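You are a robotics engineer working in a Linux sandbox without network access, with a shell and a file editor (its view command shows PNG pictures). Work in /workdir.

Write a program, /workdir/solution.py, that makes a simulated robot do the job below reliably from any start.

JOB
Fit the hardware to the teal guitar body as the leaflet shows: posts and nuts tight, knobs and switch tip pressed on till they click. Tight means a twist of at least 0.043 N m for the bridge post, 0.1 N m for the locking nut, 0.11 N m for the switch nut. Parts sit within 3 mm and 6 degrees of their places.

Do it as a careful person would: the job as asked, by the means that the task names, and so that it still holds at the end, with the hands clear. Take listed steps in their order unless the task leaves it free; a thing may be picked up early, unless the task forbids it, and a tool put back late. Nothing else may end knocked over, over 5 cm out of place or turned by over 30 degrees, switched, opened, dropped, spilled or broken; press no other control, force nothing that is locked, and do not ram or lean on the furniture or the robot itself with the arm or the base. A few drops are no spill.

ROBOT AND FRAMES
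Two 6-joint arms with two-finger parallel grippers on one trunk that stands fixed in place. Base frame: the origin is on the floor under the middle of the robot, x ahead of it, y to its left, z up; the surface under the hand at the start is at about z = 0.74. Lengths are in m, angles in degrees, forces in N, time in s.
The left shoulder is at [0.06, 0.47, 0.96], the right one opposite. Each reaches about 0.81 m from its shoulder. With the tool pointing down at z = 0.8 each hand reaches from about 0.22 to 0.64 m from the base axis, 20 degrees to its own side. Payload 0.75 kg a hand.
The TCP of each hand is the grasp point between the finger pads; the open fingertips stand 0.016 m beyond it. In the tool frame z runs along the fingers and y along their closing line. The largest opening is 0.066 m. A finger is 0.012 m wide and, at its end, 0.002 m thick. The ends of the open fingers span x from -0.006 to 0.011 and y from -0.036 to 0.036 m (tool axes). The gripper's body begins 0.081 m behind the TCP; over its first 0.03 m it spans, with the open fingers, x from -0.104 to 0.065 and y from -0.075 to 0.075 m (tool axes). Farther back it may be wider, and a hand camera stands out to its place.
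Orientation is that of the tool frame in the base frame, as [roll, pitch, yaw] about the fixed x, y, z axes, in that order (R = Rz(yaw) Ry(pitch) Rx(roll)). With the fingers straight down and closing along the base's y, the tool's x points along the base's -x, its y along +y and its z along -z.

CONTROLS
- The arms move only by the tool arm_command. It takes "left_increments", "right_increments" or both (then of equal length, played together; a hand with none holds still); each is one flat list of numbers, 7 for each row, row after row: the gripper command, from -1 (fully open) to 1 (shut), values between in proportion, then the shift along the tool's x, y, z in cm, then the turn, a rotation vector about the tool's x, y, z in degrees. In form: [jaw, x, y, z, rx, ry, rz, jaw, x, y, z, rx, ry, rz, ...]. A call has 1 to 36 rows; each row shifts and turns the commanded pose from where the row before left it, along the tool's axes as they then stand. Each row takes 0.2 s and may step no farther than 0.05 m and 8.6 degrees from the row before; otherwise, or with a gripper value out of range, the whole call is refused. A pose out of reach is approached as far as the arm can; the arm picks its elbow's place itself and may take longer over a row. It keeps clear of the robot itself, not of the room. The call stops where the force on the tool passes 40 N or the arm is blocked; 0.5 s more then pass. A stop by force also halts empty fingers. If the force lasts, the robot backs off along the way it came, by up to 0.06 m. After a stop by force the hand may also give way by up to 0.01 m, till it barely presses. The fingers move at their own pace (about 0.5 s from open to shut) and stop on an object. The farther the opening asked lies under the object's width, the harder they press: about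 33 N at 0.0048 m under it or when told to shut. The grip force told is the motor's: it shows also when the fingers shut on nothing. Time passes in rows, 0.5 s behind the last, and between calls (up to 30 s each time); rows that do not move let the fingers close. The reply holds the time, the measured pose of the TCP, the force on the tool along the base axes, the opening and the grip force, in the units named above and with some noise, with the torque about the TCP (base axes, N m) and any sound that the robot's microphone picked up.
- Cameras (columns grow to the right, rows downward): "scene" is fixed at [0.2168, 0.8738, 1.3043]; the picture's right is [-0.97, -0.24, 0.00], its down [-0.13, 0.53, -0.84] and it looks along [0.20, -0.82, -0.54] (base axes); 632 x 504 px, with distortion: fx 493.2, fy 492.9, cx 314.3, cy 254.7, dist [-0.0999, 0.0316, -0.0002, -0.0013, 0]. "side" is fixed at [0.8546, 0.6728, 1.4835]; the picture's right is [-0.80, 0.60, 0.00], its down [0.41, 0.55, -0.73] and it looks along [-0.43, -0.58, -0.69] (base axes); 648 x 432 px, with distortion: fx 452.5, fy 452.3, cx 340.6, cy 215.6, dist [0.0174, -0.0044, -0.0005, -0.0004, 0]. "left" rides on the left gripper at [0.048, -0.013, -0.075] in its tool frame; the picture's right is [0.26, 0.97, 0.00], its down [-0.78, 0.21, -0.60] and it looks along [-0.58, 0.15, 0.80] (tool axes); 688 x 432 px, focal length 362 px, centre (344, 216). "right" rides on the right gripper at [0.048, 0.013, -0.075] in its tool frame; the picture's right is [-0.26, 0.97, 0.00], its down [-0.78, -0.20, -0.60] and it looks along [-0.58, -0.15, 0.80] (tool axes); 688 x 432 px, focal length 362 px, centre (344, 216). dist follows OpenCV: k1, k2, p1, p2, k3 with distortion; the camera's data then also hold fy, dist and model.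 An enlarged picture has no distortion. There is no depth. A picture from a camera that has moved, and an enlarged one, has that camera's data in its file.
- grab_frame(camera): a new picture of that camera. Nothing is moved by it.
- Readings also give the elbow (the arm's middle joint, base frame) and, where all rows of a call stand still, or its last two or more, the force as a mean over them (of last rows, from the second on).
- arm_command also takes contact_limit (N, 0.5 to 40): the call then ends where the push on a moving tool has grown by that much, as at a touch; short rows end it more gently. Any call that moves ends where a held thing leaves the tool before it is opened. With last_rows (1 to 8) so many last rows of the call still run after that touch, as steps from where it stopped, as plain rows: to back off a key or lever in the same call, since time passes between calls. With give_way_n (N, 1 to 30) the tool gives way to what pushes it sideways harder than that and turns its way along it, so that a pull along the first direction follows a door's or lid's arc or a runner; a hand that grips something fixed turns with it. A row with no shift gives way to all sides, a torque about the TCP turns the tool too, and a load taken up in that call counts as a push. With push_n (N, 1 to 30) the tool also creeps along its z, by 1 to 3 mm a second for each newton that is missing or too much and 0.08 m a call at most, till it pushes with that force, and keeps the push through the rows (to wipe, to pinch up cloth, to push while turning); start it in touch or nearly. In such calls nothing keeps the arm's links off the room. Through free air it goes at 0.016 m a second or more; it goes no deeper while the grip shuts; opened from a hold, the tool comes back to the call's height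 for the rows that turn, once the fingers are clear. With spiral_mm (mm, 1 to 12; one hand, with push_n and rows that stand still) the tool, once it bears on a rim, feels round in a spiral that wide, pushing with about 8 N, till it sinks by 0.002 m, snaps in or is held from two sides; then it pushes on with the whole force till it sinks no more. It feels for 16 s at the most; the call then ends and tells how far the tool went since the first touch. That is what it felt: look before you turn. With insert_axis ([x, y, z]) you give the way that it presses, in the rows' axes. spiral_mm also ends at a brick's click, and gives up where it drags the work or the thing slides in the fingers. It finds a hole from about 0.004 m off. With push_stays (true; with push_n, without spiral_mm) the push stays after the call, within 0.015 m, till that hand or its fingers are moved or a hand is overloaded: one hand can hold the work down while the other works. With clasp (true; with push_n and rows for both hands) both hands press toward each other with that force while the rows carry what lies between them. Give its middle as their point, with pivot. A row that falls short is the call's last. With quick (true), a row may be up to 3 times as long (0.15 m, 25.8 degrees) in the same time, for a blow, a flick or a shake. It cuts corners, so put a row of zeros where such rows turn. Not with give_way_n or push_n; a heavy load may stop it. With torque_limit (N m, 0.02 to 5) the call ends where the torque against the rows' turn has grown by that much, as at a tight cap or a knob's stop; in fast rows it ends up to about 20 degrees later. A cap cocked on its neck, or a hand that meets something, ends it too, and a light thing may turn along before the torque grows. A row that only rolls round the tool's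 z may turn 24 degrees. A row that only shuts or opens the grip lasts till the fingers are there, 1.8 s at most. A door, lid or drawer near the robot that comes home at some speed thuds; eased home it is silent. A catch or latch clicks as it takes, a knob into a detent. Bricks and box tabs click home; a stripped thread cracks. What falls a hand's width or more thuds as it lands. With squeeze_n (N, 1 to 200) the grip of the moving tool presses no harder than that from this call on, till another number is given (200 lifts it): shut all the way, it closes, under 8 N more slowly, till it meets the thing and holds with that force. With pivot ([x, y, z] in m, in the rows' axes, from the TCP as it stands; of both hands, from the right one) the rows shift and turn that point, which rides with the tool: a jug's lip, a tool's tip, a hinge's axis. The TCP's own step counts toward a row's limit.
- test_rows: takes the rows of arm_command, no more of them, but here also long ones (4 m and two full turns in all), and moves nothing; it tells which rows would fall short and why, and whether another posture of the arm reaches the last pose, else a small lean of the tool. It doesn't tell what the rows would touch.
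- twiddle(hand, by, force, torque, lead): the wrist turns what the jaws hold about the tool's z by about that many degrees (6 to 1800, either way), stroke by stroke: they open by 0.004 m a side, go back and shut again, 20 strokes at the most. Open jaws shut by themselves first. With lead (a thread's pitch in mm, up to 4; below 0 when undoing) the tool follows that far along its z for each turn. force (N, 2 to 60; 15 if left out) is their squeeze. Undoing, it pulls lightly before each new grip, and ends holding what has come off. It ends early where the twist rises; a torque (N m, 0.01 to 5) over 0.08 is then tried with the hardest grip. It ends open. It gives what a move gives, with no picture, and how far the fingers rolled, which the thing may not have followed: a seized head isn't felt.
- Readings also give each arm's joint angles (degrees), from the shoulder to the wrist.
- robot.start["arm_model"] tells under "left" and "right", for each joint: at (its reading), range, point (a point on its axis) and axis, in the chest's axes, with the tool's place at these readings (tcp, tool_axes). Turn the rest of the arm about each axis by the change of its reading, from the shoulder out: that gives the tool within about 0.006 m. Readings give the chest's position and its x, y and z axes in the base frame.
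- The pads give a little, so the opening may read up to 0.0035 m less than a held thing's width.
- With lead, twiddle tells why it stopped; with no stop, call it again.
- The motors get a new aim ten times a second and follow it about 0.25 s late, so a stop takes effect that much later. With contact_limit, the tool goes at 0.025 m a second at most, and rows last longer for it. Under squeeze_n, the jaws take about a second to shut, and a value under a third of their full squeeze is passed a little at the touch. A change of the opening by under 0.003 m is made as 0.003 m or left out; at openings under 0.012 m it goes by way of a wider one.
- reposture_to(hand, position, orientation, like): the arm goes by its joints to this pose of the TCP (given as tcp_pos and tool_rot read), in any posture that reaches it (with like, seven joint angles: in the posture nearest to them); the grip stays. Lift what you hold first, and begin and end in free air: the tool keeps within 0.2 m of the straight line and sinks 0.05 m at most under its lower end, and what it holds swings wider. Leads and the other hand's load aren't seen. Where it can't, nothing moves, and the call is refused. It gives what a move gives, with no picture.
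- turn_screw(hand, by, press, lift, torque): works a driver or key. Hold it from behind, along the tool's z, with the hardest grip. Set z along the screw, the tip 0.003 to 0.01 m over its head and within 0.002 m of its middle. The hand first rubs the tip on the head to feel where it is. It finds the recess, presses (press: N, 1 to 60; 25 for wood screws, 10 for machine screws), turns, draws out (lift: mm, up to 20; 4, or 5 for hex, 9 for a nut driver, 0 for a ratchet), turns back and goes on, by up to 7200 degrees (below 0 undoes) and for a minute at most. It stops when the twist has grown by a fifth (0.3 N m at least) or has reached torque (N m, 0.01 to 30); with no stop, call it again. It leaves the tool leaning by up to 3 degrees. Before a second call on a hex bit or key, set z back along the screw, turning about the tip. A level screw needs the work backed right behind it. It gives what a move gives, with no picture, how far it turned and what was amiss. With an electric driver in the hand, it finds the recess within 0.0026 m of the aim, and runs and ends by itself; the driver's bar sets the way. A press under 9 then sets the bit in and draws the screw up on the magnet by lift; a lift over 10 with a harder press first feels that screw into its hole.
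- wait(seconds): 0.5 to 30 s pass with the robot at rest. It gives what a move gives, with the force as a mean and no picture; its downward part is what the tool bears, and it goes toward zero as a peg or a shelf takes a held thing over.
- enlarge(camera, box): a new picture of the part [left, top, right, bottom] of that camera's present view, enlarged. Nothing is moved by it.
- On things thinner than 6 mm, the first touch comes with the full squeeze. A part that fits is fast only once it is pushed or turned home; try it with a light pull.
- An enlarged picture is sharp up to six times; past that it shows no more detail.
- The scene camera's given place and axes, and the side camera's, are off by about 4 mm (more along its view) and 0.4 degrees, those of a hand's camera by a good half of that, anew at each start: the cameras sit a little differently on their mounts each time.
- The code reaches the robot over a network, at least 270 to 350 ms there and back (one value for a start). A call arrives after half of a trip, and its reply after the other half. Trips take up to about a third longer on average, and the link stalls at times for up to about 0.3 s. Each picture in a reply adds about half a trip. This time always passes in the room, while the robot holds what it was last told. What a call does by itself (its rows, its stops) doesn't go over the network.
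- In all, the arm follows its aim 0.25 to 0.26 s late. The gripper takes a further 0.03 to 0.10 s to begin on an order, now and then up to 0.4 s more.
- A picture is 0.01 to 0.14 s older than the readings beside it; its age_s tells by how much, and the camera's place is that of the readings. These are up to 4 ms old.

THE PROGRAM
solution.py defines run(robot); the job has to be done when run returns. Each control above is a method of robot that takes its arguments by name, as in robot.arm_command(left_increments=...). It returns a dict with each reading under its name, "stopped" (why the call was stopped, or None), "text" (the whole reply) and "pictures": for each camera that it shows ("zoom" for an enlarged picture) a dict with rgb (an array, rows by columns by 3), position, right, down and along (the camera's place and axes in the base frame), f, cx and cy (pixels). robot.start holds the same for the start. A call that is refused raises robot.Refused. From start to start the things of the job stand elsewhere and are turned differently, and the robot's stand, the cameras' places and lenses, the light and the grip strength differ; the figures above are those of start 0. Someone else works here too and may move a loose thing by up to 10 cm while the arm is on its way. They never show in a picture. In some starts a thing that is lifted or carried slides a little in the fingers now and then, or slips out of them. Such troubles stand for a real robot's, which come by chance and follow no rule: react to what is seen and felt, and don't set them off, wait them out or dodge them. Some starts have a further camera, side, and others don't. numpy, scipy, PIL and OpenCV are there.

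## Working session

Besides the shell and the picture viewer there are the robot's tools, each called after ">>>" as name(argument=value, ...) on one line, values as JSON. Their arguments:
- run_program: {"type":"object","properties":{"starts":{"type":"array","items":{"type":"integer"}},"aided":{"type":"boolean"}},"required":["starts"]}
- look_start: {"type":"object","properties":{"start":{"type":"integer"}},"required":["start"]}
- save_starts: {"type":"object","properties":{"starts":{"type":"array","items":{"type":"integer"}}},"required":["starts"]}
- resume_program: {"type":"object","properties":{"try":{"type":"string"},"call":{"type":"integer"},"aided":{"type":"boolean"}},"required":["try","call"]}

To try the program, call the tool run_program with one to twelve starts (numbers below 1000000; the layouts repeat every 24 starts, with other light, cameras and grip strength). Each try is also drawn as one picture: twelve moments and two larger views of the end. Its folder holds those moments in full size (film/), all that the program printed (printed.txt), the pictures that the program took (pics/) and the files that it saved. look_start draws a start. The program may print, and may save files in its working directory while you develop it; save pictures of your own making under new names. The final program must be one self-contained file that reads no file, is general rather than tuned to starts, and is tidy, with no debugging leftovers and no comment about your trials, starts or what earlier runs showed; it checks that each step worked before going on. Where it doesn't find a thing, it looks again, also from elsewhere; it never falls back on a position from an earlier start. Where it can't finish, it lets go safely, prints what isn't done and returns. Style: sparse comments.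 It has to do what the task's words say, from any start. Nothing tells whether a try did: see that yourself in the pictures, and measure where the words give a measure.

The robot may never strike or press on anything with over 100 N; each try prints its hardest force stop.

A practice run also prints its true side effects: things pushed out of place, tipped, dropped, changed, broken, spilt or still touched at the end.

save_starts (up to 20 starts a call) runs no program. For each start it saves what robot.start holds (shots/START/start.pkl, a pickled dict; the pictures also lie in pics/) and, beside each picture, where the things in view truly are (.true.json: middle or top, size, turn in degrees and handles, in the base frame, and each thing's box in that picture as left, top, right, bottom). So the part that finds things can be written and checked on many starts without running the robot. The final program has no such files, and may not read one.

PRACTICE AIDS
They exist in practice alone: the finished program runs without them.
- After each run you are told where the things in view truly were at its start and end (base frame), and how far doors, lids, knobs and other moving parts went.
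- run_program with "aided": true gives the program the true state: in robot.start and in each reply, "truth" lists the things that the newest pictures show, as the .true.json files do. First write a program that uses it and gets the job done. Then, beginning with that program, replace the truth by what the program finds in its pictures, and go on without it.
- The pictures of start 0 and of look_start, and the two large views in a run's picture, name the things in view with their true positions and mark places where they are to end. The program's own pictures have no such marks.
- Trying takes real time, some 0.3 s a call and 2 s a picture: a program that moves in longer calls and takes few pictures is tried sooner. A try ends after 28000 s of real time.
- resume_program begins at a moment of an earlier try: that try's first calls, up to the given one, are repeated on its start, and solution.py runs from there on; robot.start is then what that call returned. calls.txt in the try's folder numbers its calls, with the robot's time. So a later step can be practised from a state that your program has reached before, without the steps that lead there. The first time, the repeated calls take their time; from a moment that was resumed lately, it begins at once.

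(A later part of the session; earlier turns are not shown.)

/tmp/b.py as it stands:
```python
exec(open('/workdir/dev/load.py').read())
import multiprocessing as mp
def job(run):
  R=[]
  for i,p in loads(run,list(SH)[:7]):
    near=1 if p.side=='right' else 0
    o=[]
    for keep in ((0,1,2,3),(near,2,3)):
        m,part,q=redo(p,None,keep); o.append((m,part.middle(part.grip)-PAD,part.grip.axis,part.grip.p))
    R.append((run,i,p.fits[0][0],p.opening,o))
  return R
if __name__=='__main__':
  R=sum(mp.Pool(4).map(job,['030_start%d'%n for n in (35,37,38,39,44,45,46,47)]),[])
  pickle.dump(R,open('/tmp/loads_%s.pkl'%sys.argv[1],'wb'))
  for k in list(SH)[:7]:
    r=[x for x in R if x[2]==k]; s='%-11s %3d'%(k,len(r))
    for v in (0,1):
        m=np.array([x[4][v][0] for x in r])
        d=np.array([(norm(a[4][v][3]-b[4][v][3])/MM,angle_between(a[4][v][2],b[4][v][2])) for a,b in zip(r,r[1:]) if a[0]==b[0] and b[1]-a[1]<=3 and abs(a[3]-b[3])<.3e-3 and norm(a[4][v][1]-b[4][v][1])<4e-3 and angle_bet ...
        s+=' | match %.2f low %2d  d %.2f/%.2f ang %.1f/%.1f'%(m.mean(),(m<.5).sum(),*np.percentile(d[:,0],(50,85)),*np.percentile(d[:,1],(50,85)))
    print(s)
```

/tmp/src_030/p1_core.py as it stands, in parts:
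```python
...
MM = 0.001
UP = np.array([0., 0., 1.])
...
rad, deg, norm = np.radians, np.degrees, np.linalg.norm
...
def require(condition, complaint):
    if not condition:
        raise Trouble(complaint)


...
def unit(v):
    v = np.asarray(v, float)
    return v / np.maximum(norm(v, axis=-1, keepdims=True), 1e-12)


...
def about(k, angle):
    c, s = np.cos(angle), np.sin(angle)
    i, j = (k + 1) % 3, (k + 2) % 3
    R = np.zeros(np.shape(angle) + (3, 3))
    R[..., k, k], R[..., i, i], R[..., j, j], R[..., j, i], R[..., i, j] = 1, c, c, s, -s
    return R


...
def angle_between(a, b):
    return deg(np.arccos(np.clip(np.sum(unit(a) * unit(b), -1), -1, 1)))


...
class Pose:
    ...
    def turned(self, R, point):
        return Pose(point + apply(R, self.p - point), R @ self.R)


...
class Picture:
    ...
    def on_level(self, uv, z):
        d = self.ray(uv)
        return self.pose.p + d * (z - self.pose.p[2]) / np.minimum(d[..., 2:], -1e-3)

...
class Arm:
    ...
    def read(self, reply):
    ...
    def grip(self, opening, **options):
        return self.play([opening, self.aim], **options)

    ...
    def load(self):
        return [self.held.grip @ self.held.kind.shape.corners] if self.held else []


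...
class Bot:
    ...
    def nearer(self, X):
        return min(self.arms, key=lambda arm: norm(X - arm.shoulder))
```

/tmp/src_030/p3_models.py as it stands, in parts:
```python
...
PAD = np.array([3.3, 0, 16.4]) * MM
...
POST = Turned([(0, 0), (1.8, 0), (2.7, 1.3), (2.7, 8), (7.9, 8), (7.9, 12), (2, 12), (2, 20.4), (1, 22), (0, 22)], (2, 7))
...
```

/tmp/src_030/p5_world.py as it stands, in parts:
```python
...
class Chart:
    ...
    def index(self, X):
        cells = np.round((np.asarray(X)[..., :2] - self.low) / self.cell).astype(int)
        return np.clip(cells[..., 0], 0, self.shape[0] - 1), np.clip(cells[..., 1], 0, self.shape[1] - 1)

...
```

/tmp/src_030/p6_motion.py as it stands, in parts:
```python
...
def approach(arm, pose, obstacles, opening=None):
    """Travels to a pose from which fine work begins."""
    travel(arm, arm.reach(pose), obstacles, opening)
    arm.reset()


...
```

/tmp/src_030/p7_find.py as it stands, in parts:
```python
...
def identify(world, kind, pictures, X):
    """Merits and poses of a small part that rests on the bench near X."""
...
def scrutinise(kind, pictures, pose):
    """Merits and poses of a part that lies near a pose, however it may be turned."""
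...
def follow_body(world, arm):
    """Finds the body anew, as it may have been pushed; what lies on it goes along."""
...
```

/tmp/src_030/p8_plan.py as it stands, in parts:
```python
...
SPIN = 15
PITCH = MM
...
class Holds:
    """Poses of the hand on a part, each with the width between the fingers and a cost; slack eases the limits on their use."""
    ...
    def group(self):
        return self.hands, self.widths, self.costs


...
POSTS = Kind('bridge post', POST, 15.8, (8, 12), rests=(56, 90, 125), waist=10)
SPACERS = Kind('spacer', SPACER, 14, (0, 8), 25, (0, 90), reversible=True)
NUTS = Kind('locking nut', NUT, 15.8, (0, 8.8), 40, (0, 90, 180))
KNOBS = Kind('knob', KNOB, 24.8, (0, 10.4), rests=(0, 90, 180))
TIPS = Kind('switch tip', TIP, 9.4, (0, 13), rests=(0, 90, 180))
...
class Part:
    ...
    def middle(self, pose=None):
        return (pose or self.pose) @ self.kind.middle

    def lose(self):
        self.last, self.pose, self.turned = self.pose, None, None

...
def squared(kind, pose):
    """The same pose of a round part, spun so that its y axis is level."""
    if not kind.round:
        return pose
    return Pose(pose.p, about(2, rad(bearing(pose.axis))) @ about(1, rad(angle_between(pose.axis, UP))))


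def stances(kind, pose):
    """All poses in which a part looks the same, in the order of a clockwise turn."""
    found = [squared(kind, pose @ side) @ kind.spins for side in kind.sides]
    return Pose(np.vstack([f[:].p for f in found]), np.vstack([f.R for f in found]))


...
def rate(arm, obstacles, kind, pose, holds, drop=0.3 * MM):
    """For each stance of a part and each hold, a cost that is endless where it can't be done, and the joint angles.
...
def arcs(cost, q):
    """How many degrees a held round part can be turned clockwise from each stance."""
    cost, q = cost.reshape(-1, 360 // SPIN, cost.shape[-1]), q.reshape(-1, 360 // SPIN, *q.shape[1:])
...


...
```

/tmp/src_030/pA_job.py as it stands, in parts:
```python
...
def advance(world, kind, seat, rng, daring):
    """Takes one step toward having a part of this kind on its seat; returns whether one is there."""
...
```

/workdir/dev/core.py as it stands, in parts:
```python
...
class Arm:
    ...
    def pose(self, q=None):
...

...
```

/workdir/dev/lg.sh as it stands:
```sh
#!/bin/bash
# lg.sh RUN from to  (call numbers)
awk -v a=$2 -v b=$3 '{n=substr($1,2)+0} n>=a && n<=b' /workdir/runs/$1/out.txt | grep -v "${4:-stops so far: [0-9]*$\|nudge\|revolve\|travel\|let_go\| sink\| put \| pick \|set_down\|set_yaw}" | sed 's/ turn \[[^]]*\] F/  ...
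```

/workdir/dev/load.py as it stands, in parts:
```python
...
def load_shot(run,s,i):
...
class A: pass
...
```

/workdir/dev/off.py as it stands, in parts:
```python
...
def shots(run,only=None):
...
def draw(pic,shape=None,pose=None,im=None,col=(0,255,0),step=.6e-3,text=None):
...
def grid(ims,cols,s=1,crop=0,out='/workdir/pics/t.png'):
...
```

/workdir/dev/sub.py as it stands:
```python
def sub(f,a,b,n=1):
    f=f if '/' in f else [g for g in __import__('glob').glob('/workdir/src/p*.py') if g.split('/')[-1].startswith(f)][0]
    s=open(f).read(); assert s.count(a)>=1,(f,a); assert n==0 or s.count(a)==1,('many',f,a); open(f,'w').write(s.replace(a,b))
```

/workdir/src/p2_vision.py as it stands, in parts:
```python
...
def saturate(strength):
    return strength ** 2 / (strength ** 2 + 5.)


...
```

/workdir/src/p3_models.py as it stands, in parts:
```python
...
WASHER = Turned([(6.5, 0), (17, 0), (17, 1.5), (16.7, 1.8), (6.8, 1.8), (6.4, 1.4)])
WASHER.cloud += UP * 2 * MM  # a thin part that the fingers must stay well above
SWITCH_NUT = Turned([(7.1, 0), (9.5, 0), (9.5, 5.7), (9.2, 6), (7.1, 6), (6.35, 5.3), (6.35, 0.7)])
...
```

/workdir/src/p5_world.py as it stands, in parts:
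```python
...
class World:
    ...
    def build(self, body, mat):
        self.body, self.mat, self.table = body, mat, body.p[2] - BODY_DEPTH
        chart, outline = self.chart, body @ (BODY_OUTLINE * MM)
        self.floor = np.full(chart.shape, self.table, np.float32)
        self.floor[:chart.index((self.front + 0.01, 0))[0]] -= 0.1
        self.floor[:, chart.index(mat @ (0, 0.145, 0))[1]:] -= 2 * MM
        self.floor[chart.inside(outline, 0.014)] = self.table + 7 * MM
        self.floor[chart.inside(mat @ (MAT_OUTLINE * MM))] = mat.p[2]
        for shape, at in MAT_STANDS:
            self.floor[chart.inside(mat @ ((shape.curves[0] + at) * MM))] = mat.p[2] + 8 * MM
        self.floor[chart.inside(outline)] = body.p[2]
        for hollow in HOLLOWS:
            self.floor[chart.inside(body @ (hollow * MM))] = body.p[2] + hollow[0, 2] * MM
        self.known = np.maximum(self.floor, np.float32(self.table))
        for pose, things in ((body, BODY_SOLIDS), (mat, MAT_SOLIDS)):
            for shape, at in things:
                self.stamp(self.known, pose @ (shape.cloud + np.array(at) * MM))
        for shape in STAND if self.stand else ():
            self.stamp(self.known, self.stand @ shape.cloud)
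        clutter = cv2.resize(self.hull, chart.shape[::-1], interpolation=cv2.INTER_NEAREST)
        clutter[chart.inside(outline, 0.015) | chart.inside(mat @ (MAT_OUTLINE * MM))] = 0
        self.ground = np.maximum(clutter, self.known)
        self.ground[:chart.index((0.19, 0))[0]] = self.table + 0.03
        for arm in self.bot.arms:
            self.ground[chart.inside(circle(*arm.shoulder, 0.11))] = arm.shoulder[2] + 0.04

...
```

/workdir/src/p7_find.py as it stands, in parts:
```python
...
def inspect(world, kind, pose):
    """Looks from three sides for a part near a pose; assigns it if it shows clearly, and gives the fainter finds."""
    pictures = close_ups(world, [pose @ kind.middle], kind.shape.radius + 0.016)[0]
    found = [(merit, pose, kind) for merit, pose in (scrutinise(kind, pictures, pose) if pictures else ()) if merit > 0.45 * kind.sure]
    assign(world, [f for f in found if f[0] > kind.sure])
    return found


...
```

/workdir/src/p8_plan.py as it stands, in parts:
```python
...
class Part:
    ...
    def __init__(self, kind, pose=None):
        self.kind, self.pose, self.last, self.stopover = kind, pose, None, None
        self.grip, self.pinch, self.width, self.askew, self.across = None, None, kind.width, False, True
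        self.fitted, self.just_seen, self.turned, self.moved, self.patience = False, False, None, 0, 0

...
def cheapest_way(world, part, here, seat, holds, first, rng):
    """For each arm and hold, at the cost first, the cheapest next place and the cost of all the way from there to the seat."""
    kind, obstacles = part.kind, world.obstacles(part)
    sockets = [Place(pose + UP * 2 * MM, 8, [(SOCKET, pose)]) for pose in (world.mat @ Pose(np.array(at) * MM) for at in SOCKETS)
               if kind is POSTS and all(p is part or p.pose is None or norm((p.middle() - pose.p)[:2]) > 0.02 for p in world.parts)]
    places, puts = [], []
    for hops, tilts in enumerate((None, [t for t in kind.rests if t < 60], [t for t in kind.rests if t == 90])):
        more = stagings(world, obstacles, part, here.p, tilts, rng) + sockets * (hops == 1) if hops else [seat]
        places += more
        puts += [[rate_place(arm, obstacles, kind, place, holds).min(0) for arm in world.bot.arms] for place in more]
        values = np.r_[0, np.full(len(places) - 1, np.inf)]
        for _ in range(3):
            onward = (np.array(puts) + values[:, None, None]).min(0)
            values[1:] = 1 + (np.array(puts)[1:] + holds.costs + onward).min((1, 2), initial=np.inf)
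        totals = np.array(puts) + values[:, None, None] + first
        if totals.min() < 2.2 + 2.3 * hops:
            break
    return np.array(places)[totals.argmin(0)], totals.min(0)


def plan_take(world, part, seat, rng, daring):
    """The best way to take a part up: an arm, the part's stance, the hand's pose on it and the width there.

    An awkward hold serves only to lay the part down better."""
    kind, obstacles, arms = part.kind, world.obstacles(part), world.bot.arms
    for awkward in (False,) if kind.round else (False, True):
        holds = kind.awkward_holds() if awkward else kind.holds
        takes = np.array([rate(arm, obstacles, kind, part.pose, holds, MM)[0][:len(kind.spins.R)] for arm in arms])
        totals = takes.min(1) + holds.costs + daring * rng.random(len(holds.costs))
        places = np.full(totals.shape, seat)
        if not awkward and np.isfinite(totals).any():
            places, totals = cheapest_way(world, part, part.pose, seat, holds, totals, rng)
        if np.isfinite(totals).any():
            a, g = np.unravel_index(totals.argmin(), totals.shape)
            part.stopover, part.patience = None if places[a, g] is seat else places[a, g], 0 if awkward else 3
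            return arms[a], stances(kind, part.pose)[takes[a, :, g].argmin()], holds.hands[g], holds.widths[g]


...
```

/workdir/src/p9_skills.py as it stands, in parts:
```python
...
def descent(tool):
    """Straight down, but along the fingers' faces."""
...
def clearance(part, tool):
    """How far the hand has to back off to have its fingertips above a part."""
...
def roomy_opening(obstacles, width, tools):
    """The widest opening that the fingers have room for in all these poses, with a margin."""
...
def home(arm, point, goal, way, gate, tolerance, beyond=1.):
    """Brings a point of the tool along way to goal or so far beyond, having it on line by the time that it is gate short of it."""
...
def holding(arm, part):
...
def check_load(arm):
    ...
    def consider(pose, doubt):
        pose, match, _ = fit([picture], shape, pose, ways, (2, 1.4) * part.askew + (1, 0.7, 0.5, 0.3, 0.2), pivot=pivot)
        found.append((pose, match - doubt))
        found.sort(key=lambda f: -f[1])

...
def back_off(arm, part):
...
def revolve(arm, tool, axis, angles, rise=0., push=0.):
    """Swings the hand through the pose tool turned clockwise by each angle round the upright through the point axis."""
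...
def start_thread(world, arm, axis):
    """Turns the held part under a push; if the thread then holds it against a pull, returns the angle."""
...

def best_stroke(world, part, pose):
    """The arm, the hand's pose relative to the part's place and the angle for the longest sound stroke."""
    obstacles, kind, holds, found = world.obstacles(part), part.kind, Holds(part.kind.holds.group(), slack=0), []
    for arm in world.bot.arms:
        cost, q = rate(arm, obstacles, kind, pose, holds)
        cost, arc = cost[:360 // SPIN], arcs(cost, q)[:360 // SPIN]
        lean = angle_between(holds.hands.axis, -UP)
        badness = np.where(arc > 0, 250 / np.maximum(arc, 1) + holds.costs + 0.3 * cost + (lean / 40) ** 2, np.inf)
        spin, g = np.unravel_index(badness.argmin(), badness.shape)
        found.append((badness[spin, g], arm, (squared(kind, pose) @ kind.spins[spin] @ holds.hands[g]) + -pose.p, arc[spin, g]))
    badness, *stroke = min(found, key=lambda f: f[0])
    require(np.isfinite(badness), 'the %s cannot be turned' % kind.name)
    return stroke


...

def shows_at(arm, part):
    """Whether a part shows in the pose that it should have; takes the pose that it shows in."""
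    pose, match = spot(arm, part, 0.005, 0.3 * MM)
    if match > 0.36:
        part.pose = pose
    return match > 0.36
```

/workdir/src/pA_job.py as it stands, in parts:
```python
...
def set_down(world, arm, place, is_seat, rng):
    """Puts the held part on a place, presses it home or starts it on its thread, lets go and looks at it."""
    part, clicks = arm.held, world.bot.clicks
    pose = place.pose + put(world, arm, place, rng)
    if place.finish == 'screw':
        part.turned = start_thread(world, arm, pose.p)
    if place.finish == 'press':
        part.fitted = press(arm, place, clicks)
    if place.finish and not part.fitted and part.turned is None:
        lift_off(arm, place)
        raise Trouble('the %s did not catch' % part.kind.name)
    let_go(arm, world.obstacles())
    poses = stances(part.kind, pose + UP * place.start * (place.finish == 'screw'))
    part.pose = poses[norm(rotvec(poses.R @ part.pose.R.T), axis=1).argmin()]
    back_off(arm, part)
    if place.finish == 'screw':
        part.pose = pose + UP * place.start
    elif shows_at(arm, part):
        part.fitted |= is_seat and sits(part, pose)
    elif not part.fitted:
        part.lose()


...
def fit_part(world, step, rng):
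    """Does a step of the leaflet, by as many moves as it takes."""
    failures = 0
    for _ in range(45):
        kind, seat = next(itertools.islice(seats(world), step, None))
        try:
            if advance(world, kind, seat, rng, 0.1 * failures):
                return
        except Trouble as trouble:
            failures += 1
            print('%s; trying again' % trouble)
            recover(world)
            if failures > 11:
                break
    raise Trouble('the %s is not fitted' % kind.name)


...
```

```bash
cd /workdir; cat > /tmp/e.py <<'E'
exec(open('/workdir/dev/sub.py').read())
sub('p9',"found.append((pose, match - doubt))","found.append((pose, match - doubt * (1 if match > 0.5 else 2.5)))")
sub('p3',"WASHER.cloud += UP * 2 * MM","WASHER.cloud += UP * 1.5 * MM")
sub('p8',"values[1:] = 1 + (np.array(puts)[1:]","values[1:] = 1 + 0.3 * part.moved ** 2 + (np.array(puts)[1:]")
E
python /tmp/e.py; OMP_NUM_THREADS=1 python /tmp/b.py 3; dev/lg.sh 030_start39 200 1200 'stops so far: [0-9]*$\|nudge\|revolve\|travel\|let_go\| sink\| put \|set_down\|set_yaw\|home \|bear ' | head -90
```

```text
POST         64 | match 0.72 low  3  d 0.24/0.54 ang 0.2/0.6 | match 0.69 low  2  d 0.27/0.55 ang 0.2/0.8
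SPACER       35 | match 0.78 low  0  d 0.22/0.63 ang 0.2/0.5 | match 0.74 low  0  d 0.26/0.66 ang 0.2/0.5
NUT          40 | match 0.72 low  0  d 0.22/1.90 ang 0.3/2.4 | match 0.64 low  2  d 0.21/1.89 ang 0.2/1.5
KNOB         49 | match 0.70 low  3  d 0.12/1.16 ang 0.3/0.7 | match 0.70 low  3  d 0.11/1.16 ang 0.2/0.6
TIP          27 | match 0.65 low  4  d 0.56/1.18 ang 1.0/19.2 | match 0.58 low  6  d 0.61/1.62 ang 1.6/5.2
WASHER       72 | match 0.77 low  0  d 0.12/1.42 ang 0.2/0.8 | match 0.75 low  0  d 0.11/1.40 ang 0.2/0.9
SWITCH_NUT   32 | match 0.72 low  0  d 0.14/1.15 ang 0.2/1.8 | match 0.70 low  0  d 0.16/1.30 ang 0.2/1.7
[209 325s] assign 17 top [('knob', 118), ('knob', 75)] -> [('bridge post', 'P[291.5 110.6 747.3] t90.5 y-100.3'), ('spacer', 'P[519.3 331.7 752.2] t0.1 y0.0'), ('locking nut', 'P[690.6 144.7 745.5] t0
[209 325s] assign 0 top [] -> []
[209 325s] examine 87s 
[228 365s] assign 4 top [('spacer', 45), ('spacer', 35)] -> [('spacer', 'P[309.5 50.5 743.5] t0.7 y0.1')]
[228 365s] assign 0 top [] -> []
[228 365s] examine 40s 
[234 385s] assign 0 top [] -> []
[234 385s] assign 0 top [] -> []
[234 385s] examine 20s 
[242 411s] assign 0 top [] -> []
[242 411s] assign 0 top [] -> []
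[242 411s] examine 26s 
[253 433s] assign 0 top [] -> []
[253 433s] assign 0 top [] -> []
[253 433s] examine 22s 
[253 433s] hunt 195s 
[253 433s] finger guard (array([ 601.17, -419.86, 754.73]), 0)
[253 433s] pickup ring (array([ 507.17, -338.9 , 742.31]), 0)
[253 433s] pickup ring (array([ 500.68, -413.05, 742.12]), 0)
[253 433s] pickup (array([ 403.4 , -430.11, 751.54]), 0)
[253 433s] pickup (array([ 393.27, -337.86, 751.77]), 0)
[253 433s] tailpiece (array([ 719.95, -369.57, 746.48]), 0)
[253 433s] bridge (array([ 406.11, -568.23, 742.89]), 0)
[253 433s] bridge post (array([291.49, 110.64, 747.32]), 90)
[253 433s] bridge post None
[253 433s] spacer (array([519.35, 331.68, 752.17]), 0)
[253 433s] spacer (array([309.52, 50.49, 743.5 ]), 1)
[253 433s] locking nut (array([690.61, 144.7 , 745.52]), 1)
[253 433s] locking nut (array([588.86, 288.01, 753.11]), 1)
[253 433s] knob (array([594. , 350.28, 755.02]), 1)
[253 433s] knob (array([364.33, 351.35, 755.46]), 0)
[253 433s] knob (array([423.44, 242.97, 754.19]), 0)
[253 433s] knob (array([296.89, 358.49, 746.48]), 0)
[253 433s] switch tip (array([660.3 , 249.09, 744.17]), 89)
[253 433s] switch washer (array([481.26, 216.16, 757.25]), 0)
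[253 433s] switch nut (array([539.26, 216.71, 759.35]), 0)
[253 433s] ===== POSTS
[253 433s] plan_take 0s (left, P[291.7 99.6 747.4] t90.5 y91.0, P[12.1 0. 8.3] t97.5 y180.0, 0.0158) bridge post
[257 450s] spot 0s (P[291.9 98.9 746.8] t90.5 y89.9, 0.5277) s100 was P[291.7 99.6 747.4] t90.5 y91.0
[266 463s] check_load 0s 0.6069 s101 grip [-10.29 0.45 -5.44] axis [ 0.99 0. -0.11] q[ 57. 28. 106. 5. 38. -36.] open 14.6 sq 33
[266 463s] pick 30s 
[266 463s] plan_place 0s Place(P[412. 13.1 790.5] t56.0 y-90.0) 
[268 471s] aim_by 9s [0. 0. 0.] s101
[269 471s] check_load 0s 0.7583 s102 grip [-10.48 0.52 -5.07] axis [ 0.99 -0. -0.12] q[ 53. 36. 88. 8. 24. 143.] open 14.6 sq 33
[281 488s] spot 0s (P[414.7 11.6 789.9] t56.0 y117.3, 0.5471) s103 was P[412. 13.1 790.5] t56.0 y115.6
[281 488s] plan_take 0s (right, P[414.7 11.6 789.9] t56.0 y-88.3, P[-2.5 0. 24.6] t157.5 y180.0, 0.0158) bridge post
[285 501s] spot 0s (P[414.5 11.8 789.6] t56.0 y-89.0, 0.7152) s104 was P[414.7 11.6 789.9] t56.0 y-88.3
[292 512s] check_load 0s 0.7947 s105 grip [ 3.73 -0.1 5.32] axis [-0.39 0. -0.92] q[ 44. 41. 78. 39. 43. 108.] open 14.2 sq 32
[292 512s] pick 24s 
[292 512s] plan_place 0s Place(P[525.5 -21.9 783.4] t0.0 y0.5) 
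[295 520s] aim_by 8s [-0.12 -0.26 0.12] s106
[296 520s] check_load 0s 0.7894 s107 grip [ 3.8 -0.1 5.15] axis [-0.39 0. -0.92] q[ 38. 58. 43. 18. 62. -43.] open 14.2 sq 33
[303 530s] settle 0s 0.000558 
[306 536s] start_thread 6s 80 
[308 540s] best_stroke 0s (right, P[ 0. -2.5 24.6] t157.5 y-90.0, 90) 
[441 800s] spot 0s (P[525.6 -22.3 782.9] t0.0 y-0.0, 0.7589) s108 was P[525.4 -22.1 783.4] t0.0 y0.0
[441 800s] screw 260s 
[441 800s] fit_part 367s 
[441 800s] RESULT POSTS ok 367
[441 800s] ===== POSTS
[534 965s] assign 1 top [('bridge post', 6)] -> [('bridge post', 'P[320.4 287.2 747.3] t89.6 y-160.2')]
[534 965s] assign 0 top [] -> []
[534 965s] examine 35s 
[534 965s] hunt 35s 
[534 965s] search 165s 
[534 965s] plan_take 0s (left, P[330.6 291.3 747.3] t89.6 y-158.0, P[-10.9 0. 18.1] t112.5 y180.0, 0.0158) bridge post
[537 976s] spot 0s (P[330.5 292.2 747.7] t89.6 y-158.4, 0.3922) s154 was P[330.6 291.3 747.3] t89.6 y-158.0
[544 987s] >> arm_command left hand out of reach, approached as far as the arm can: row 3 (row 3: the arm would meet the robot's body; short by 0.004 m and 0.0 degrees)
[563 1013s] pick TROUBLE the hand did not get there
[565 1016s] recover 4s 
[572 1033s] assign 0 top [] -> []
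[572 1033s] inspect 16s () 
[596 1086s] assign 0 top [] -> []
[596 1086s] inspect 21s () 
[602 1100s] assign 0 top [] -> []
[602 1100s] inspect 15s () 
[608 1115s] assign 0 top [] -> []
[608 1115s] inspect 14s () 
[614 1128s] assign 0 top [] -> []
[614 1128s] inspect 14s () 
[614 1128s] assign 0 top [] -> []
[628 1152s] assign 0 top [] -> []
[628 1152s] assign 0 top [] -> []
[628 1152s] examine 24s 
[634 1171s] assign 0 top [] -> []
[634 1171s] assign 0 top [] -> []
[634 1171s] examine 18s 
[634 1171s] hunt 42s 
[724 1327s] assign 1 top [('bridge post', 11)] -> [('bridge post', 'P[320. 287.9 747.4] t88.6 y-156.8')]
[724 1327s] assign 0 top [] -> []
```

```bash
cd /workdir; python - <<'E'
import pickle
S=pickle.load(open('/workdir/runs/030_start39/shots.pkl','rb'))
print([(i,s['name']) for i,s in enumerate(S)][148:160])
E
python dev/ov.py 030_start39 3 0.7 154 155r 156r 157r 100 104
```

```text
[(148, 'examine'), (149, 'examine'), (150, 'examine'), (151, 'examine'), (152, 'examine'), (153, 'examine'), (154, 'spot'), (155, 'inspect'), (156, 'inspect'), (157, 'inspect'), (158, 'search'), (159, 'search')]
```

View /workdir/pics/t.png

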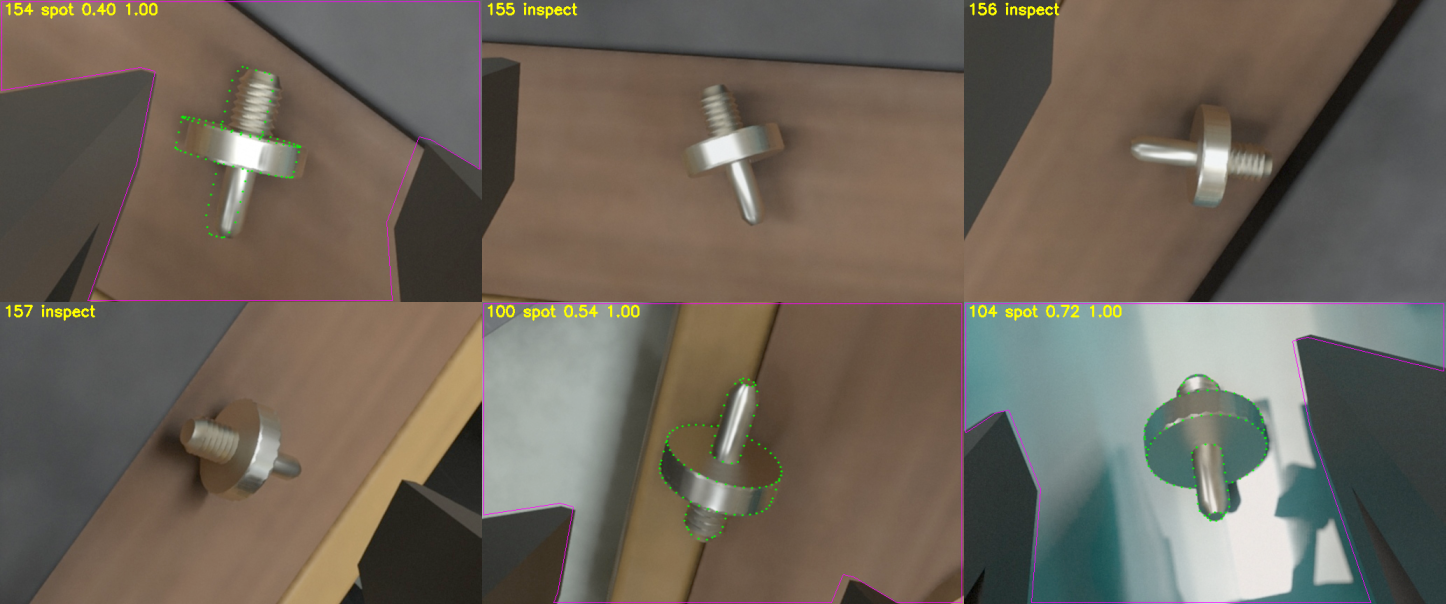

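```bash
cd /workdir; cat > /tmp/a.py <<'E'
exec(open('/workdir/dev/load.py').read())
run='/workdir/runs/030_start39'; S=pickle.load(open(run+'/shots.pkl','rb'))
last=Pose(np.array([330.5,292.2,747.7])*MM,about(2,rad(-158.4))@about(1,rad(90)))
ims=[]
for K in (5,2.5,1.2):
    saturate=lambda s,K=K: s**2/(s**2+K)
    Picture.copies.clear()
    P=[load_shot(run,S[i],i) for i in (155,156,157)]
    r=scrutinise(POSTS,P,last); print(K,[(round(m),(p@POSTS.middle/MM).round(1),round(angle_between(p.axis,UP))) for m,p in r[:3]])
    print('   others',[(k.name,round(identify(type('W',(),{'support':lambda X:.7394}),k,P,last@POSTS.middle)[0][0])) for k in (POSTS,SPACERS,NUTS,TIPS,KNOBS)])
    ims+=[draw(p,POST,r[0][1],step=.8e-3) for p in P]
    for tri in ((148,149,150),(151,152,153)):
        P=[load_shot(run,S[i],i) for i in tri]; X=P[0].on_level(np.array([344,216.]),.745)
        print('   ',tri,X/MM,[(k.name,round(identify(type('W',(),{'support':lambda X:.7394}),k,P,X)[0][0])) for k in (POSTS,SPACERS,NUTS,TIPS,KNOBS)])
grid(ims,3,.6)
E
OMP_NUM_THREADS=1 python /tmp/a.py
```

```text
5 [(2, array([320.2, 287.6, 746.8]), 90), (-2, array([322.1, 288.2, 746.8]), 90), (-6, array([321.2, 287.9, 747.2]), 99)]
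   others [('bridge post', 7), ('spacer', -23), ('locking nut', -32), ('switch tip', -17), ('knob', -50)]
    (148, 149, 150) [335.2  186.17 745.  ] [('bridge post', -10), ('spacer', -8), ('locking nut', -8), ('switch tip', -4), ('knob', -18)]
    (151, 152, 153) [622.61 186.38 745.  ] [('bridge post', -2), ('spacer', 4), ('locking nut', -4), ('switch tip', -3), ('knob', -7)]
2.5 [(12, array([320.2, 287.5, 746.9]), 90), (3, array([322.1, 288.2, 746.8]), 90), (-1, array([321.2, 287.9, 747.2]), 99)]
   others [('bridge post', 16), ('spacer', -22), ('locking nut', -26), ('switch tip', -15), ('knob', -46)]
    (148, 149, 150) [335.2  186.17 745.  ] [('bridge post', -10), ('spacer', -7), ('locking nut', -8), ('switch tip', -3), ('knob', -18)]
    (151, 152, 153) [622.61 186.38 745.  ] [('bridge post', -1), ('spacer', 6), ('locking nut', -2), ('switch tip', -3), ('knob', -8)]
1.2 [(19, array([320.2, 287.5, 746.9]), 90), (9, array([322.1, 288.2, 746.8]), 90), (3, array([321.2, 287.9, 747.2]), 99)]
   others [('bridge post', 21), ('spacer', -20), ('locking nut', -27), ('switch tip', -9), ('knob', -49)]
    (148, 149, 150) [335.2  186.17 745.  ] [('bridge post', -9), ('spacer', 7), ('locking nut', -7), ('switch tip', -3), ('knob', -18)]
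    (151, 152, 153) [622.61 186.38 745.  ] [('bridge post', 0), ('spacer', 6), ('locking nut', 0), ('switch tip', -2), ('knob', -2)]
```

View /workdir/pics/t.png

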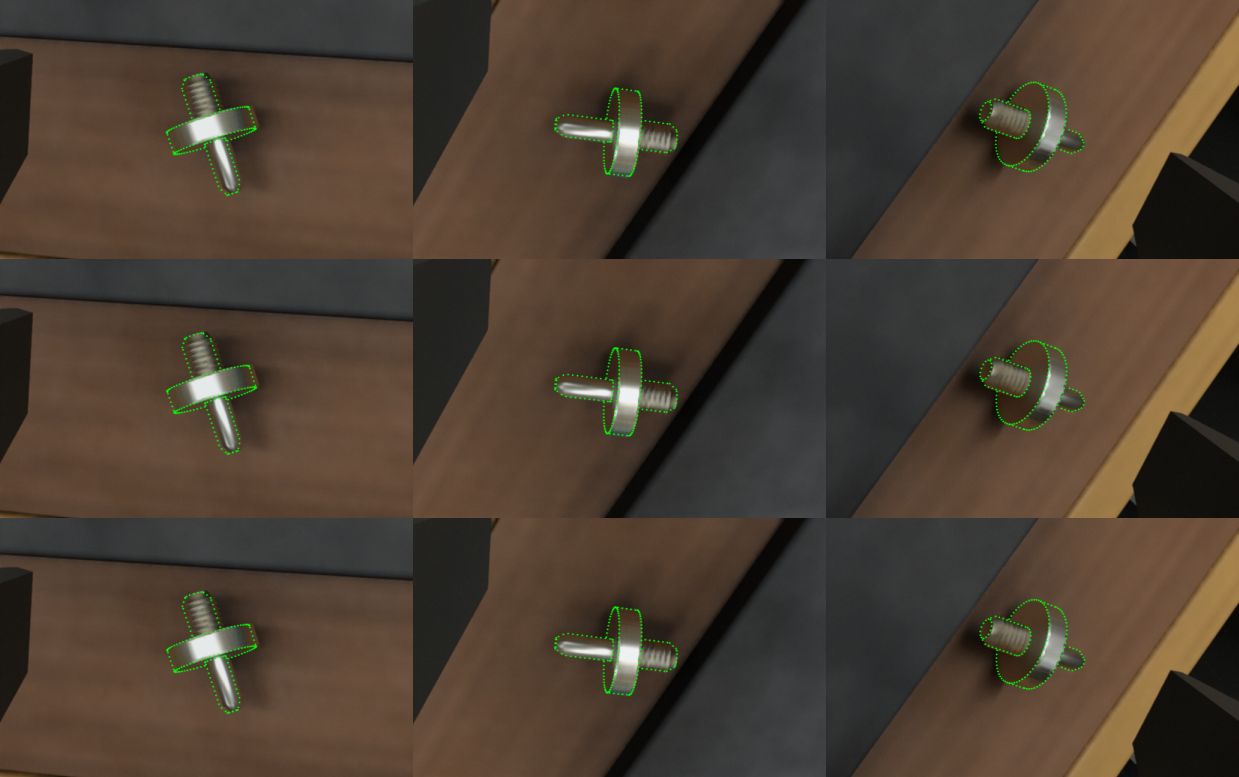

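```bash
cd /workdir; cat > /tmp/e.py <<'E'
exec(open('/workdir/dev/sub.py').read())
sub('p2',"(strength ** 2 + 5.)","(strength ** 2 + 3.)")
sub('p7',"if merit > 0.45 * kind.sure]","if merit > (0.25 if kind.round else 0.45) * kind.sure]")
sub('p7','''    found = [(merit, pose, kind) for merit, pose in (scrutinise(kind, pictures, pose) if pictures else ()) if merit > (0.25 if kind.round else 0.45) * kind.sure]
''','''    found = scrutinise(kind, pictures, pose) if pictures else ()
    found = [(merit, pose, kind) for merit, pose in found if merit > (0.25 if kind.round else 0.45) * kind.sure]
''')
sub('p5',"self.ground[:chart.index((0.19, 0))[0]] = self.table + 0.03","self.ground[:chart.index((0.185, 0))[0]] = self.table + 0.1")
sub('p8','''        takes = np.array([rate(arm, obstacles, kind, part.pose, holds, MM)[0][:len(kind.spins.R)] for arm in arms])
        totals = takes.min(1) + holds.costs + daring * rng.random(len(holds.costs))
''','''        whim = np.sum((stances(kind, part.pose)[:, None] @ holds.hands).R * unit(rng.normal(size=9)).reshape(3, 3), (2, 3))
        takes = np.array([rate(arm, obstacles, kind, part.pose, holds, MM)[0] + daring * whim for arm in arms])[:, :len(kind.spins.R)]
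        totals = takes.min(1) + holds.costs + 0.3 * daring * rng.random(len(holds.costs))
''')
sub('p8','''    An awkward hold serves only to lay the part down better."""''','''    An awkward hold serves only to lay the part down better; daring varies the choice."""''')
sub('pA',"advance(world, kind, seat, rng, 0.1 * failures)","advance(world, kind, seat, rng, 0.2 * failures)")
E
python /tmp/e.py; for d in runs/02[5-9]_* runs/030_*; do n=$(grep -c "left the tool" $d/out.txt); k=$(grep -c "RESULT.* ok" $d/out.txt); echo -n "${d#runs/}:$n/$k "; done; echo; grep -H -B1 "left the tool" runs/02[5-9]_*/out.txt runs/030_*/out.txt | grep -v "^--" | cut -c6-150 | grep -v "left the tool" | cut -c1-110
```

```text
025_start16:0/0 025_start18:0/0 025_start4:0/0 025_start7:0/0 025_start9:0/0 026_start16:0/0 026_start4:0/0 026_start7:0/0 026_start9:0/0 027_start16:0/0 027_start9:0/0 028_start1:0/0 028_start10:0/0 028_start12:0/0 028_start17:0/0 028_start18:0/0 028_start19:0/0 028_start20:0/0 029_start24:0/0 029_start25:1/0 029_start26:1/0 029_start27:0/0 029_start29:0/0 029_start30:1/0 029_start32:0/0 029_start36:0/0 029_start44:1/0 030_start16:0/18 030_start35:0/16 030_start37:2/16 030_start38:1/19 030_start39:0/15 030_start4:0/13 030_start44:0/20 030_start45:1/19 030_start46:0/20 030_start47:1/14 030_start7:0/13 030_start9:0/7 
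029_start25/out.txt-[1373 2562s]       lift_off 4s  
029_start26/out.txt-[1220 2350s]   plan_place 0s Place(P[328.    0.  740.5] tilt 0.0 yaw 0.0) 
029_start30/out.txt-[711 1305s]   plan_place 0s Place(P[336.  -36.  739.5] tilt 0.0 yaw 90.0) 
029_start44/out.txt-[690 1347s]   plan_place 0s Place(P[490.   15.2 797. ] tilt 0.0 yaw -0.3) 
030_start37/out.txt-[1600 2959s]           revolve 7..20 lag [ 0.2  -2.27  0.45 -0.19 -0.3   0.57] tq 0.140 [ 
030_start37/out.txt-[1610 2975s]     home 5s  miss [ 0.32  0.27 -0.42]
030_start38/out.txt-[873 1677s]           revolve 27..40 lag [-0.35 -2.11 -0.43  0.02 -0.49 -0.54] tq 0.220 [ 
030_start45/out.txt-[1089 2063s]   plan_place 0s Place(P[437.5 -67.7 778.7] tilt 0.0 yaw 0.4) 
030_start47/out.txt-[1921 3302s]     home 12s  miss [-1.9  -0.69 -0.19]
```

```bash
cd /workdir; cat > /tmp/e.py <<'E'
exec(open('/workdir/dev/sub.py').read())
s=open('/workdir/src/p9_skills.py').read()
a=s.index('def best_stroke'); b=s.index('def shows_at')
s=s[:a]+'''def best_stroke(world, part, pose, haste):
    """The arm, the hand's pose relative to the part's place and the angle for a sound stroke, the longer the more haste."""
    obstacles, kind, holds, found = world.obstacles(part), part.kind, Holds(part.kind.holds.group(), slack=0), []
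    for arm in world.bot.arms:
        cost, q = rate(arm, obstacles, kind, pose, holds)
        cost, arc = cost[:360 // SPIN], arcs(cost, q)[:360 // SPIN]
        lean = angle_between(holds.hands.axis, -UP)
        badness = np.where(arc > 0, haste / np.maximum(arc, 1) + holds.costs + 0.3 * cost + (lean / 40) ** 2, np.inf)
        spin, g = np.unravel_index(badness.argmin(), badness.shape)
        found.append((badness[spin, g], arm, (squared(kind, pose) @ kind.spins[spin] @ holds.hands[g]) + -pose.p, arc[spin, g]))
    badness, *stroke = min(found, key=lambda f: f[0])
    require(np.isfinite(badness), 'the %s cannot be turned' % kind.name)
    return stroke


def stroke(arm, part, seat, axis, arc, idle):
    """Turns the gripped part by up to arc and counts the twists that stand well over what is asked; returns the angle."""
    tool, done, due = arm.tool(), 0, 360 * seat.start / PITCH
    core = tool.inv @ part.middle()
    while done < arc and part.twists < 3 and holding(arm, part) and norm((arm.tool() @ core - axis)[:2]) < (3 if part.twists else 4.5) * MM:
        piece = min(arc - done, 100, max(10 if part.twists else 20, due - 220 - part.turned))
        revolve(arm, tool, axis, done + np.linspace(0, piece, 2 + int(piece / 8))[1:], push=3 * (part.turned < 60))
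        done, part.turned = done + piece, part.turned + piece
        if part.turned < due - 200:
            idle.append(arm.torque[2])
        else:
            part.twists += holding(arm, part) and arm.torque[2] > np.clip(np.median(idle), 0.05, 0.1) + max(0.8 * seat.twist, 0.07)
    return done


def screw(world, part, seat):
    """Turns a part down its thread, stroke by stroke, till it has three times been felt to be tight."""
    def height():
        return max(seat.start - PITCH * part.turned / 360, 0)

    resumed, part.worked, due = part.worked, True, 360 * seat.start / PITCH
    if resumed:
        follow_body(world, world.bot.nearer(part.pose.p))
    axis = np.r_[part.pose.p[:2], seat.pose.p[2]]
    arm, hand, arc = best_stroke(world, part, Pose(axis), 250 if height() > 0.5 * MM else 50)
    opening = roomy_opening(world.obstacles(part), part.width, (hand + axis).turned(about(2, -rad(np.arange(0, arc, 7.5))), axis) + UP * 4 * MM)
    part.pose = Pose(axis + UP * height())
    way, gate = descent(hand), clearance(part, hand + part.pose.p) + 1.5 * MM
    approach(arm, hand + (part.pose.p - way * (gate + 0.014)), world.obstacles(), opening)
    shown = not resumed or shows_at(arm, part)
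    axis[:2], idle, misses, most = part.pose.p[:2], [0.06], 0, max(due, part.turned) + 3 * 360
    while shown:
        part.pose = Pose(axis + UP * max(height() - 1.5 * MM, 0))
        home(arm, PAD, hand @ PAD + part.pose.p, way, gate, 1.3 * MM, 1.3 * MM)
        arm.grip(0., squeeze_n=part.kind.squeeze)
        done, gate = stroke(arm, part, seat, axis, arc, idle), 0
        arm.grip(opening)
        misses = 0 if done else misses + 1
        if part.twists >= 3 or misses > 2 or part.turned > most:
            break
        revolve(arm, hand + part.pose.p, axis, np.r_[done, np.arange(done, 0, -7.5), 0], 4 * MM)
    back_off(arm, part)
    part.fitted = part.twists >= 3
    if not (shown and shows_at(arm, part) or part.fitted):
        part.lose()
    require(part.fitted, 'the %s does not get tight' % part.kind.name)


'''+s[b:]
open('/workdir/src/p9_skills.py','w').write(s)
sub('p8',"self.fitted, self.just_seen, self.turned, self.moved, self.patience = False, False, None, 0, 0",
 "self.fitted, self.just_seen, self.moved, self.patience = False, False, 0, 0\n        self.turned, self.twists, self.worked = None, 0, False")
sub('pA',"part.turned = start_thread(world, arm, pose.p)","part.turned, part.twists, part.worked = start_thread(world, arm, pose.p), 0, False")
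E
python /tmp/e.py; cat dev/state.py; grep -n "RESULT" runs/030_start{4,7,9,16}/out.txt | grep -v " ok " | cut -c6-200
```

```text
import base64, zlib
def save_state(w):
    P = lambda p: None if p is None else (p.p, p.R)
    arms = w.bot.arms
    return zlib.compress(pickle.dumps(dict(cal=[np.r_[a.offset, a.mount] for a in arms], body=P(w.body), mat=P(w.mat), hull=w.hull, front=w.front, stand=P(w.stand),
        parts=[(p.kind.name, P(p.pose), P(p.grip), P(p.last), p.fitted, p.moved) for p in w.parts], more=[(p.pinch, p.width, p.askew, p.turned) for p in w.parts], held=[w.parts.index(a.held) if a.held else None for a in arms], jaw=[a.jaw for a in arms], aim=[a.aim for a in arms], bias=[a.bias for a in arms])))
def load_state(bot, blob):
    d = pickle.loads(zlib.decompress(blob)); P = lambda p: Pose(*p) if isinstance(p, tuple) else None
    kinds = {k.name: k for k in globals().values() if isinstance(k, Kind)}
    w = World.__new__(World); w.body_checked = False; w.vain_grasps = []; w.bot, w.chart, w.hull, w.front, w.parts = bot, Chart(0, MM), d['hull'], d['front'], []
    for name, pose, grip, last, fitted, moved in d['parts']:
        p = Part(kinds[name], P(pose)); p.grip, p.last, p.fitted, p.moved = P(grip), P(last), fitted, moved; w.parts.append(p)
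    for p, m in zip(w.parts, d.get('more', ())): p.pinch, p.width, p.askew, p.turned = m
    w.stand = P(d['stand']) if 'stand' in d else [p.pose for p in w.parts if p.kind is GUARDS][0]
    for a, c, h in zip(bot.arms, d['cal'], d['held']): a.offset, a.mount, a.held = c[:6], c[6:], None if h is None else w.parts[h]
    w.build(P(d['body']), P(d['mat'])); w.saved = d
    return w
030_start4/out.txt:655:[892 1897s] RESULT TAILPIECES FAILED 483 
030_start4/out.txt:891:[1149 2499s] RESULT WASHERS FAILED 330 the switch washer is not fitted
030_start4/out.txt:1168:[1462 3204s] RESULT SPACERS FAILED 405 
030_start7/out.txt:589:[639 1387s] RESULT WASHERS FAILED 348 the switch washer is not fitted
030_start7/out.txt:1067:[1288 2858s] RESULT PICKUPS FAILED 482 
030_start9/out.txt:706:[817 1740s] RESULT BRIDGES FAILED 482 
030_start9/out.txt:930:[1235 2648s] RESULT TAILPIECES FAILED 481 
030_start9/out.txt:1092:[1432 3136s] RESULT BRIDGES FAILED 488 
030_start16/out.txt:1330:[1475 3209s] RESULT RINGS FAILED 342 
```

```bash
cd /workdir; cat > /tmp/e.py <<'E'
exec(open('/workdir/dev/sub.py').read())
sub('p9','''    back_off(arm, part)
    part.fitted = part.twists >= 3
''','''    part.fitted = part.twists >= 3
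    part.pose = Pose(axis + UP * height() * (not part.fitted))
    back_off(arm, part)
''')
E
python /tmp/e.py; X='stops so far: [0-9]*$\|nudge\|revolve\|travel\|let_go\| sink\| put \|set_down\|set_yaw\|home \|bear \|assign 0\|examine'; for a in "4 640 892" "9 580 817" "9 1000 1235" "9 1235 1432"; do set -- $a; echo "#### $a"; dev/lg.sh 030_start$1 $2 $3 "$X" | sed -n '/DROPPED/,$p' | cut -c1-170 | head -22; done
```

```text
#### 4 640 892
[661 1421s] DROPPED tailpiece P[426.7 87.5 845. ] t0.6 y-0.5
[664 1426s] recover 5s 
[689 1484s] inspect 26s () 
[696 1505s] inspect 20s () 
[702 1519s] inspect 14s () 
[708 1533s] inspect 14s () 
[708 1533s] hunt 0s 
[784 1667s] hunt 0s 
[784 1667s] search TROUBLE the tailpiece is nowhere to be seen
[784 1667s] recover 0s 
[806 1729s] inspect 18s () 
[812 1743s] inspect 14s () 
[818 1757s] inspect 14s () 
[824 1773s] inspect 16s () 
[824 1773s] hunt 0s 
[892 1897s] RESULT TAILPIECES FAILED 483 
[892 1897s] ===== KNOBS drop
[892 1897s] plan_take 0s (left, P[695. 334.7 740.7] t0.1 y-18.4, P[-2.5 0. 19.8] t157.5 y180.0, 0.0248) knob
#### 9 580 817
[624 1320s] DROPPED bridge P[488.6 83.5 867.2] t4.4 y-7.8
[627 1325s] recover 5s 
[648 1374s] inspect 20s () 
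[654 1388s] inspect 14s () 
[660 1402s] inspect 14s () 
[666 1415s] inspect 13s ((50.29, P[462.4 63.7 803.3] t107.0 y134.1, bridge), (31.66, P[457. 56.8 801.1] t73.3 y134.4, bridge)) 
[666 1415s] assign 2 top [('bridge', 50), ('bridge', 32)] -> [('bridge', 'P[459.5 60.5 802. ] t107.0 y134.1')]
[666 1415s] hunt 0s 
[666 1415s] search 90s 
[666 1415s] plan_take 0s (left, P[462.4 63.7 803.3] t107.0 y-45.9, P[ 4.8 13.6 4.5] t90.0 y172.5, 0.009) bridge
[669 1427s] spot 0s (P[460.2 67.3 798.9] t107.0 y-46.6, 0.2243) s176 was P[462.4 63.7 803.3] t107.0 y-45.9
[679 1443s] check_load 0s 0.6389 s177 grip [25.35 4.76 1.45] axis [-0. -1. 0.05] q[ 52. 53. 48. -17. 78. 13.] open 8.0 sq 32
[679 1443s] pick 28s 
[679 1443s] plan_place 0s 
[687 1462s] lay_down 19s 
[712 1516s] inspect 19s () 
[718 1532s] inspect 17s () 
[725 1554s] inspect 22s () 
[731 1568s] inspect 14s () 
[733 1576s] inspect 8s ((68.7, P[735.7 133.5 737.6] t97.5 y87.3, bridge), (59.43, P[744.7 132.8 736.3] t82.2 y87.3, bridge), (39.42, P[745.2 123.9 734.8] t80.1 y91.3, bri
[733 1576s] assign 3 top [('bridge', 69), ('bridge', 59)] -> []
[733 1576s] hunt 8s 
#### 9 1000 1235
[1025 2174s] DROPPED tailpiece P[457.6 178.3 841.1] t0.7 y0.4
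[1028 2179s] recover 5s 
[1051 2227s] inspect 18s () 
[1057 2241s] inspect 14s () 
[1063 2258s] inspect 17s () 
[1069 2276s] inspect 17s () 
[1075 2294s] inspect 19s () 
[1075 2294s] hunt 19s 
[1151 2427s] hunt 0s 
[1151 2427s] search TROUBLE the tailpiece is nowhere to be seen
[1151 2427s] recover 0s 
[1176 2502s] inspect 26s () 
[1182 2517s] inspect 15s ((48.85, P[513.9 280.4 798. ] t53.0 y-9.7, tailpiece)) 
[1188 2528s] inspect 12s () 
[1194 2546s] inspect 18s () 
[1194 2546s] assign 1 top [('tailpiece', 49)] -> [('tailpiece', 'P[513.8 286.4 802.5] t53.0 y-9.7')]
[1194 2546s] hunt 0s 
[1194 2546s] search 119s 
[1194 2546s] plan_take 0s (left, P[513.9 280.4 798. ] t53.0 y-9.7, P[ 7.7 -1. 11.1] t150.0 y148.0, 0.03689) tailpiece
[1197 2561s] spot 0s (P[514.4 280.4 798.1] t53.0 y-8.0, 0.01363) s398 was P[513.9 280.4 798. ] t53.0 y-9.7
[1197 2561s] pick TROUBLE the tailpiece is not where it was
[1199 2565s] recover 4s 
#### 9 1235 1432
[1319 2850s] DROPPED bridge P[470.7 99.1 851.6] t2.3 y-0.1
[1322 2855s] recover 5s 
[1347 2911s] inspect 21s ((31.92, P[308.3 11.5 810.6] t115.9 y77.8, bridge)) 
[1354 2935s] inspect 24s () 
[1360 2947s] inspect 12s () 
[1366 2962s] inspect 14s ((45.68, P[481.2 -44.5 790.6] t84.7 y3.5, bridge)) 
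[1366 2962s] assign 2 top [('bridge', 46), ('bridge', 32)] -> [('bridge', 'P[481.2 -40. 791. ] t84.7 y3.5')]
[1366 2962s] hunt 0s 
[1366 2962s] search 107s 
[1366 2962s] plan_take 0s (right, P[481.2 -44.5 790.6] t84.7 y3.5, P[-19. -14. 4.5] t90.0 y135.0, 0.009) bridge
[1369 2974s] spot 0s (P[481.2 -43.7 790.1] t84.7 y0.7, 0.4122) s464 was P[481.2 -44.5 790.6] t84.7 y3.5
[1377 2987s] pick TROUBLE the fingers missed the bridge
[1380 2992s] recover 5s 
[1387 3007s] inspect 15s () 
[1410 3066s] inspect 28s ((49.89, P[491.6 99.1 817.4] t107.6 y7.2, bridge), (44.41, P[492.4 99.6 815.7] t107.6 y9.6, bridge)) 
[1417 3086s] inspect 20s () 
[1423 3103s] inspect 18s ((40.31, P[328.3 6.4 829.7] t121.8 y97.1, bridge)) 
[1429 3118s] inspect 14s () 
[1429 3118s] assign 3 top [('bridge', 50), ('bridge', 44)] -> [('bridge', 'P[491.1 94.9 816. ] t107.6 y7.2')]
[1429 3118s] hunt 0s 
[1429 3118s] search 126s 
[1429 3118s] plan_take 0s (left, P[491.6 99.1 817.4] t107.6 y-172.8, P[22.7 -8.4 4.5] t90.0 y-135.0, 0.009) bridge
```

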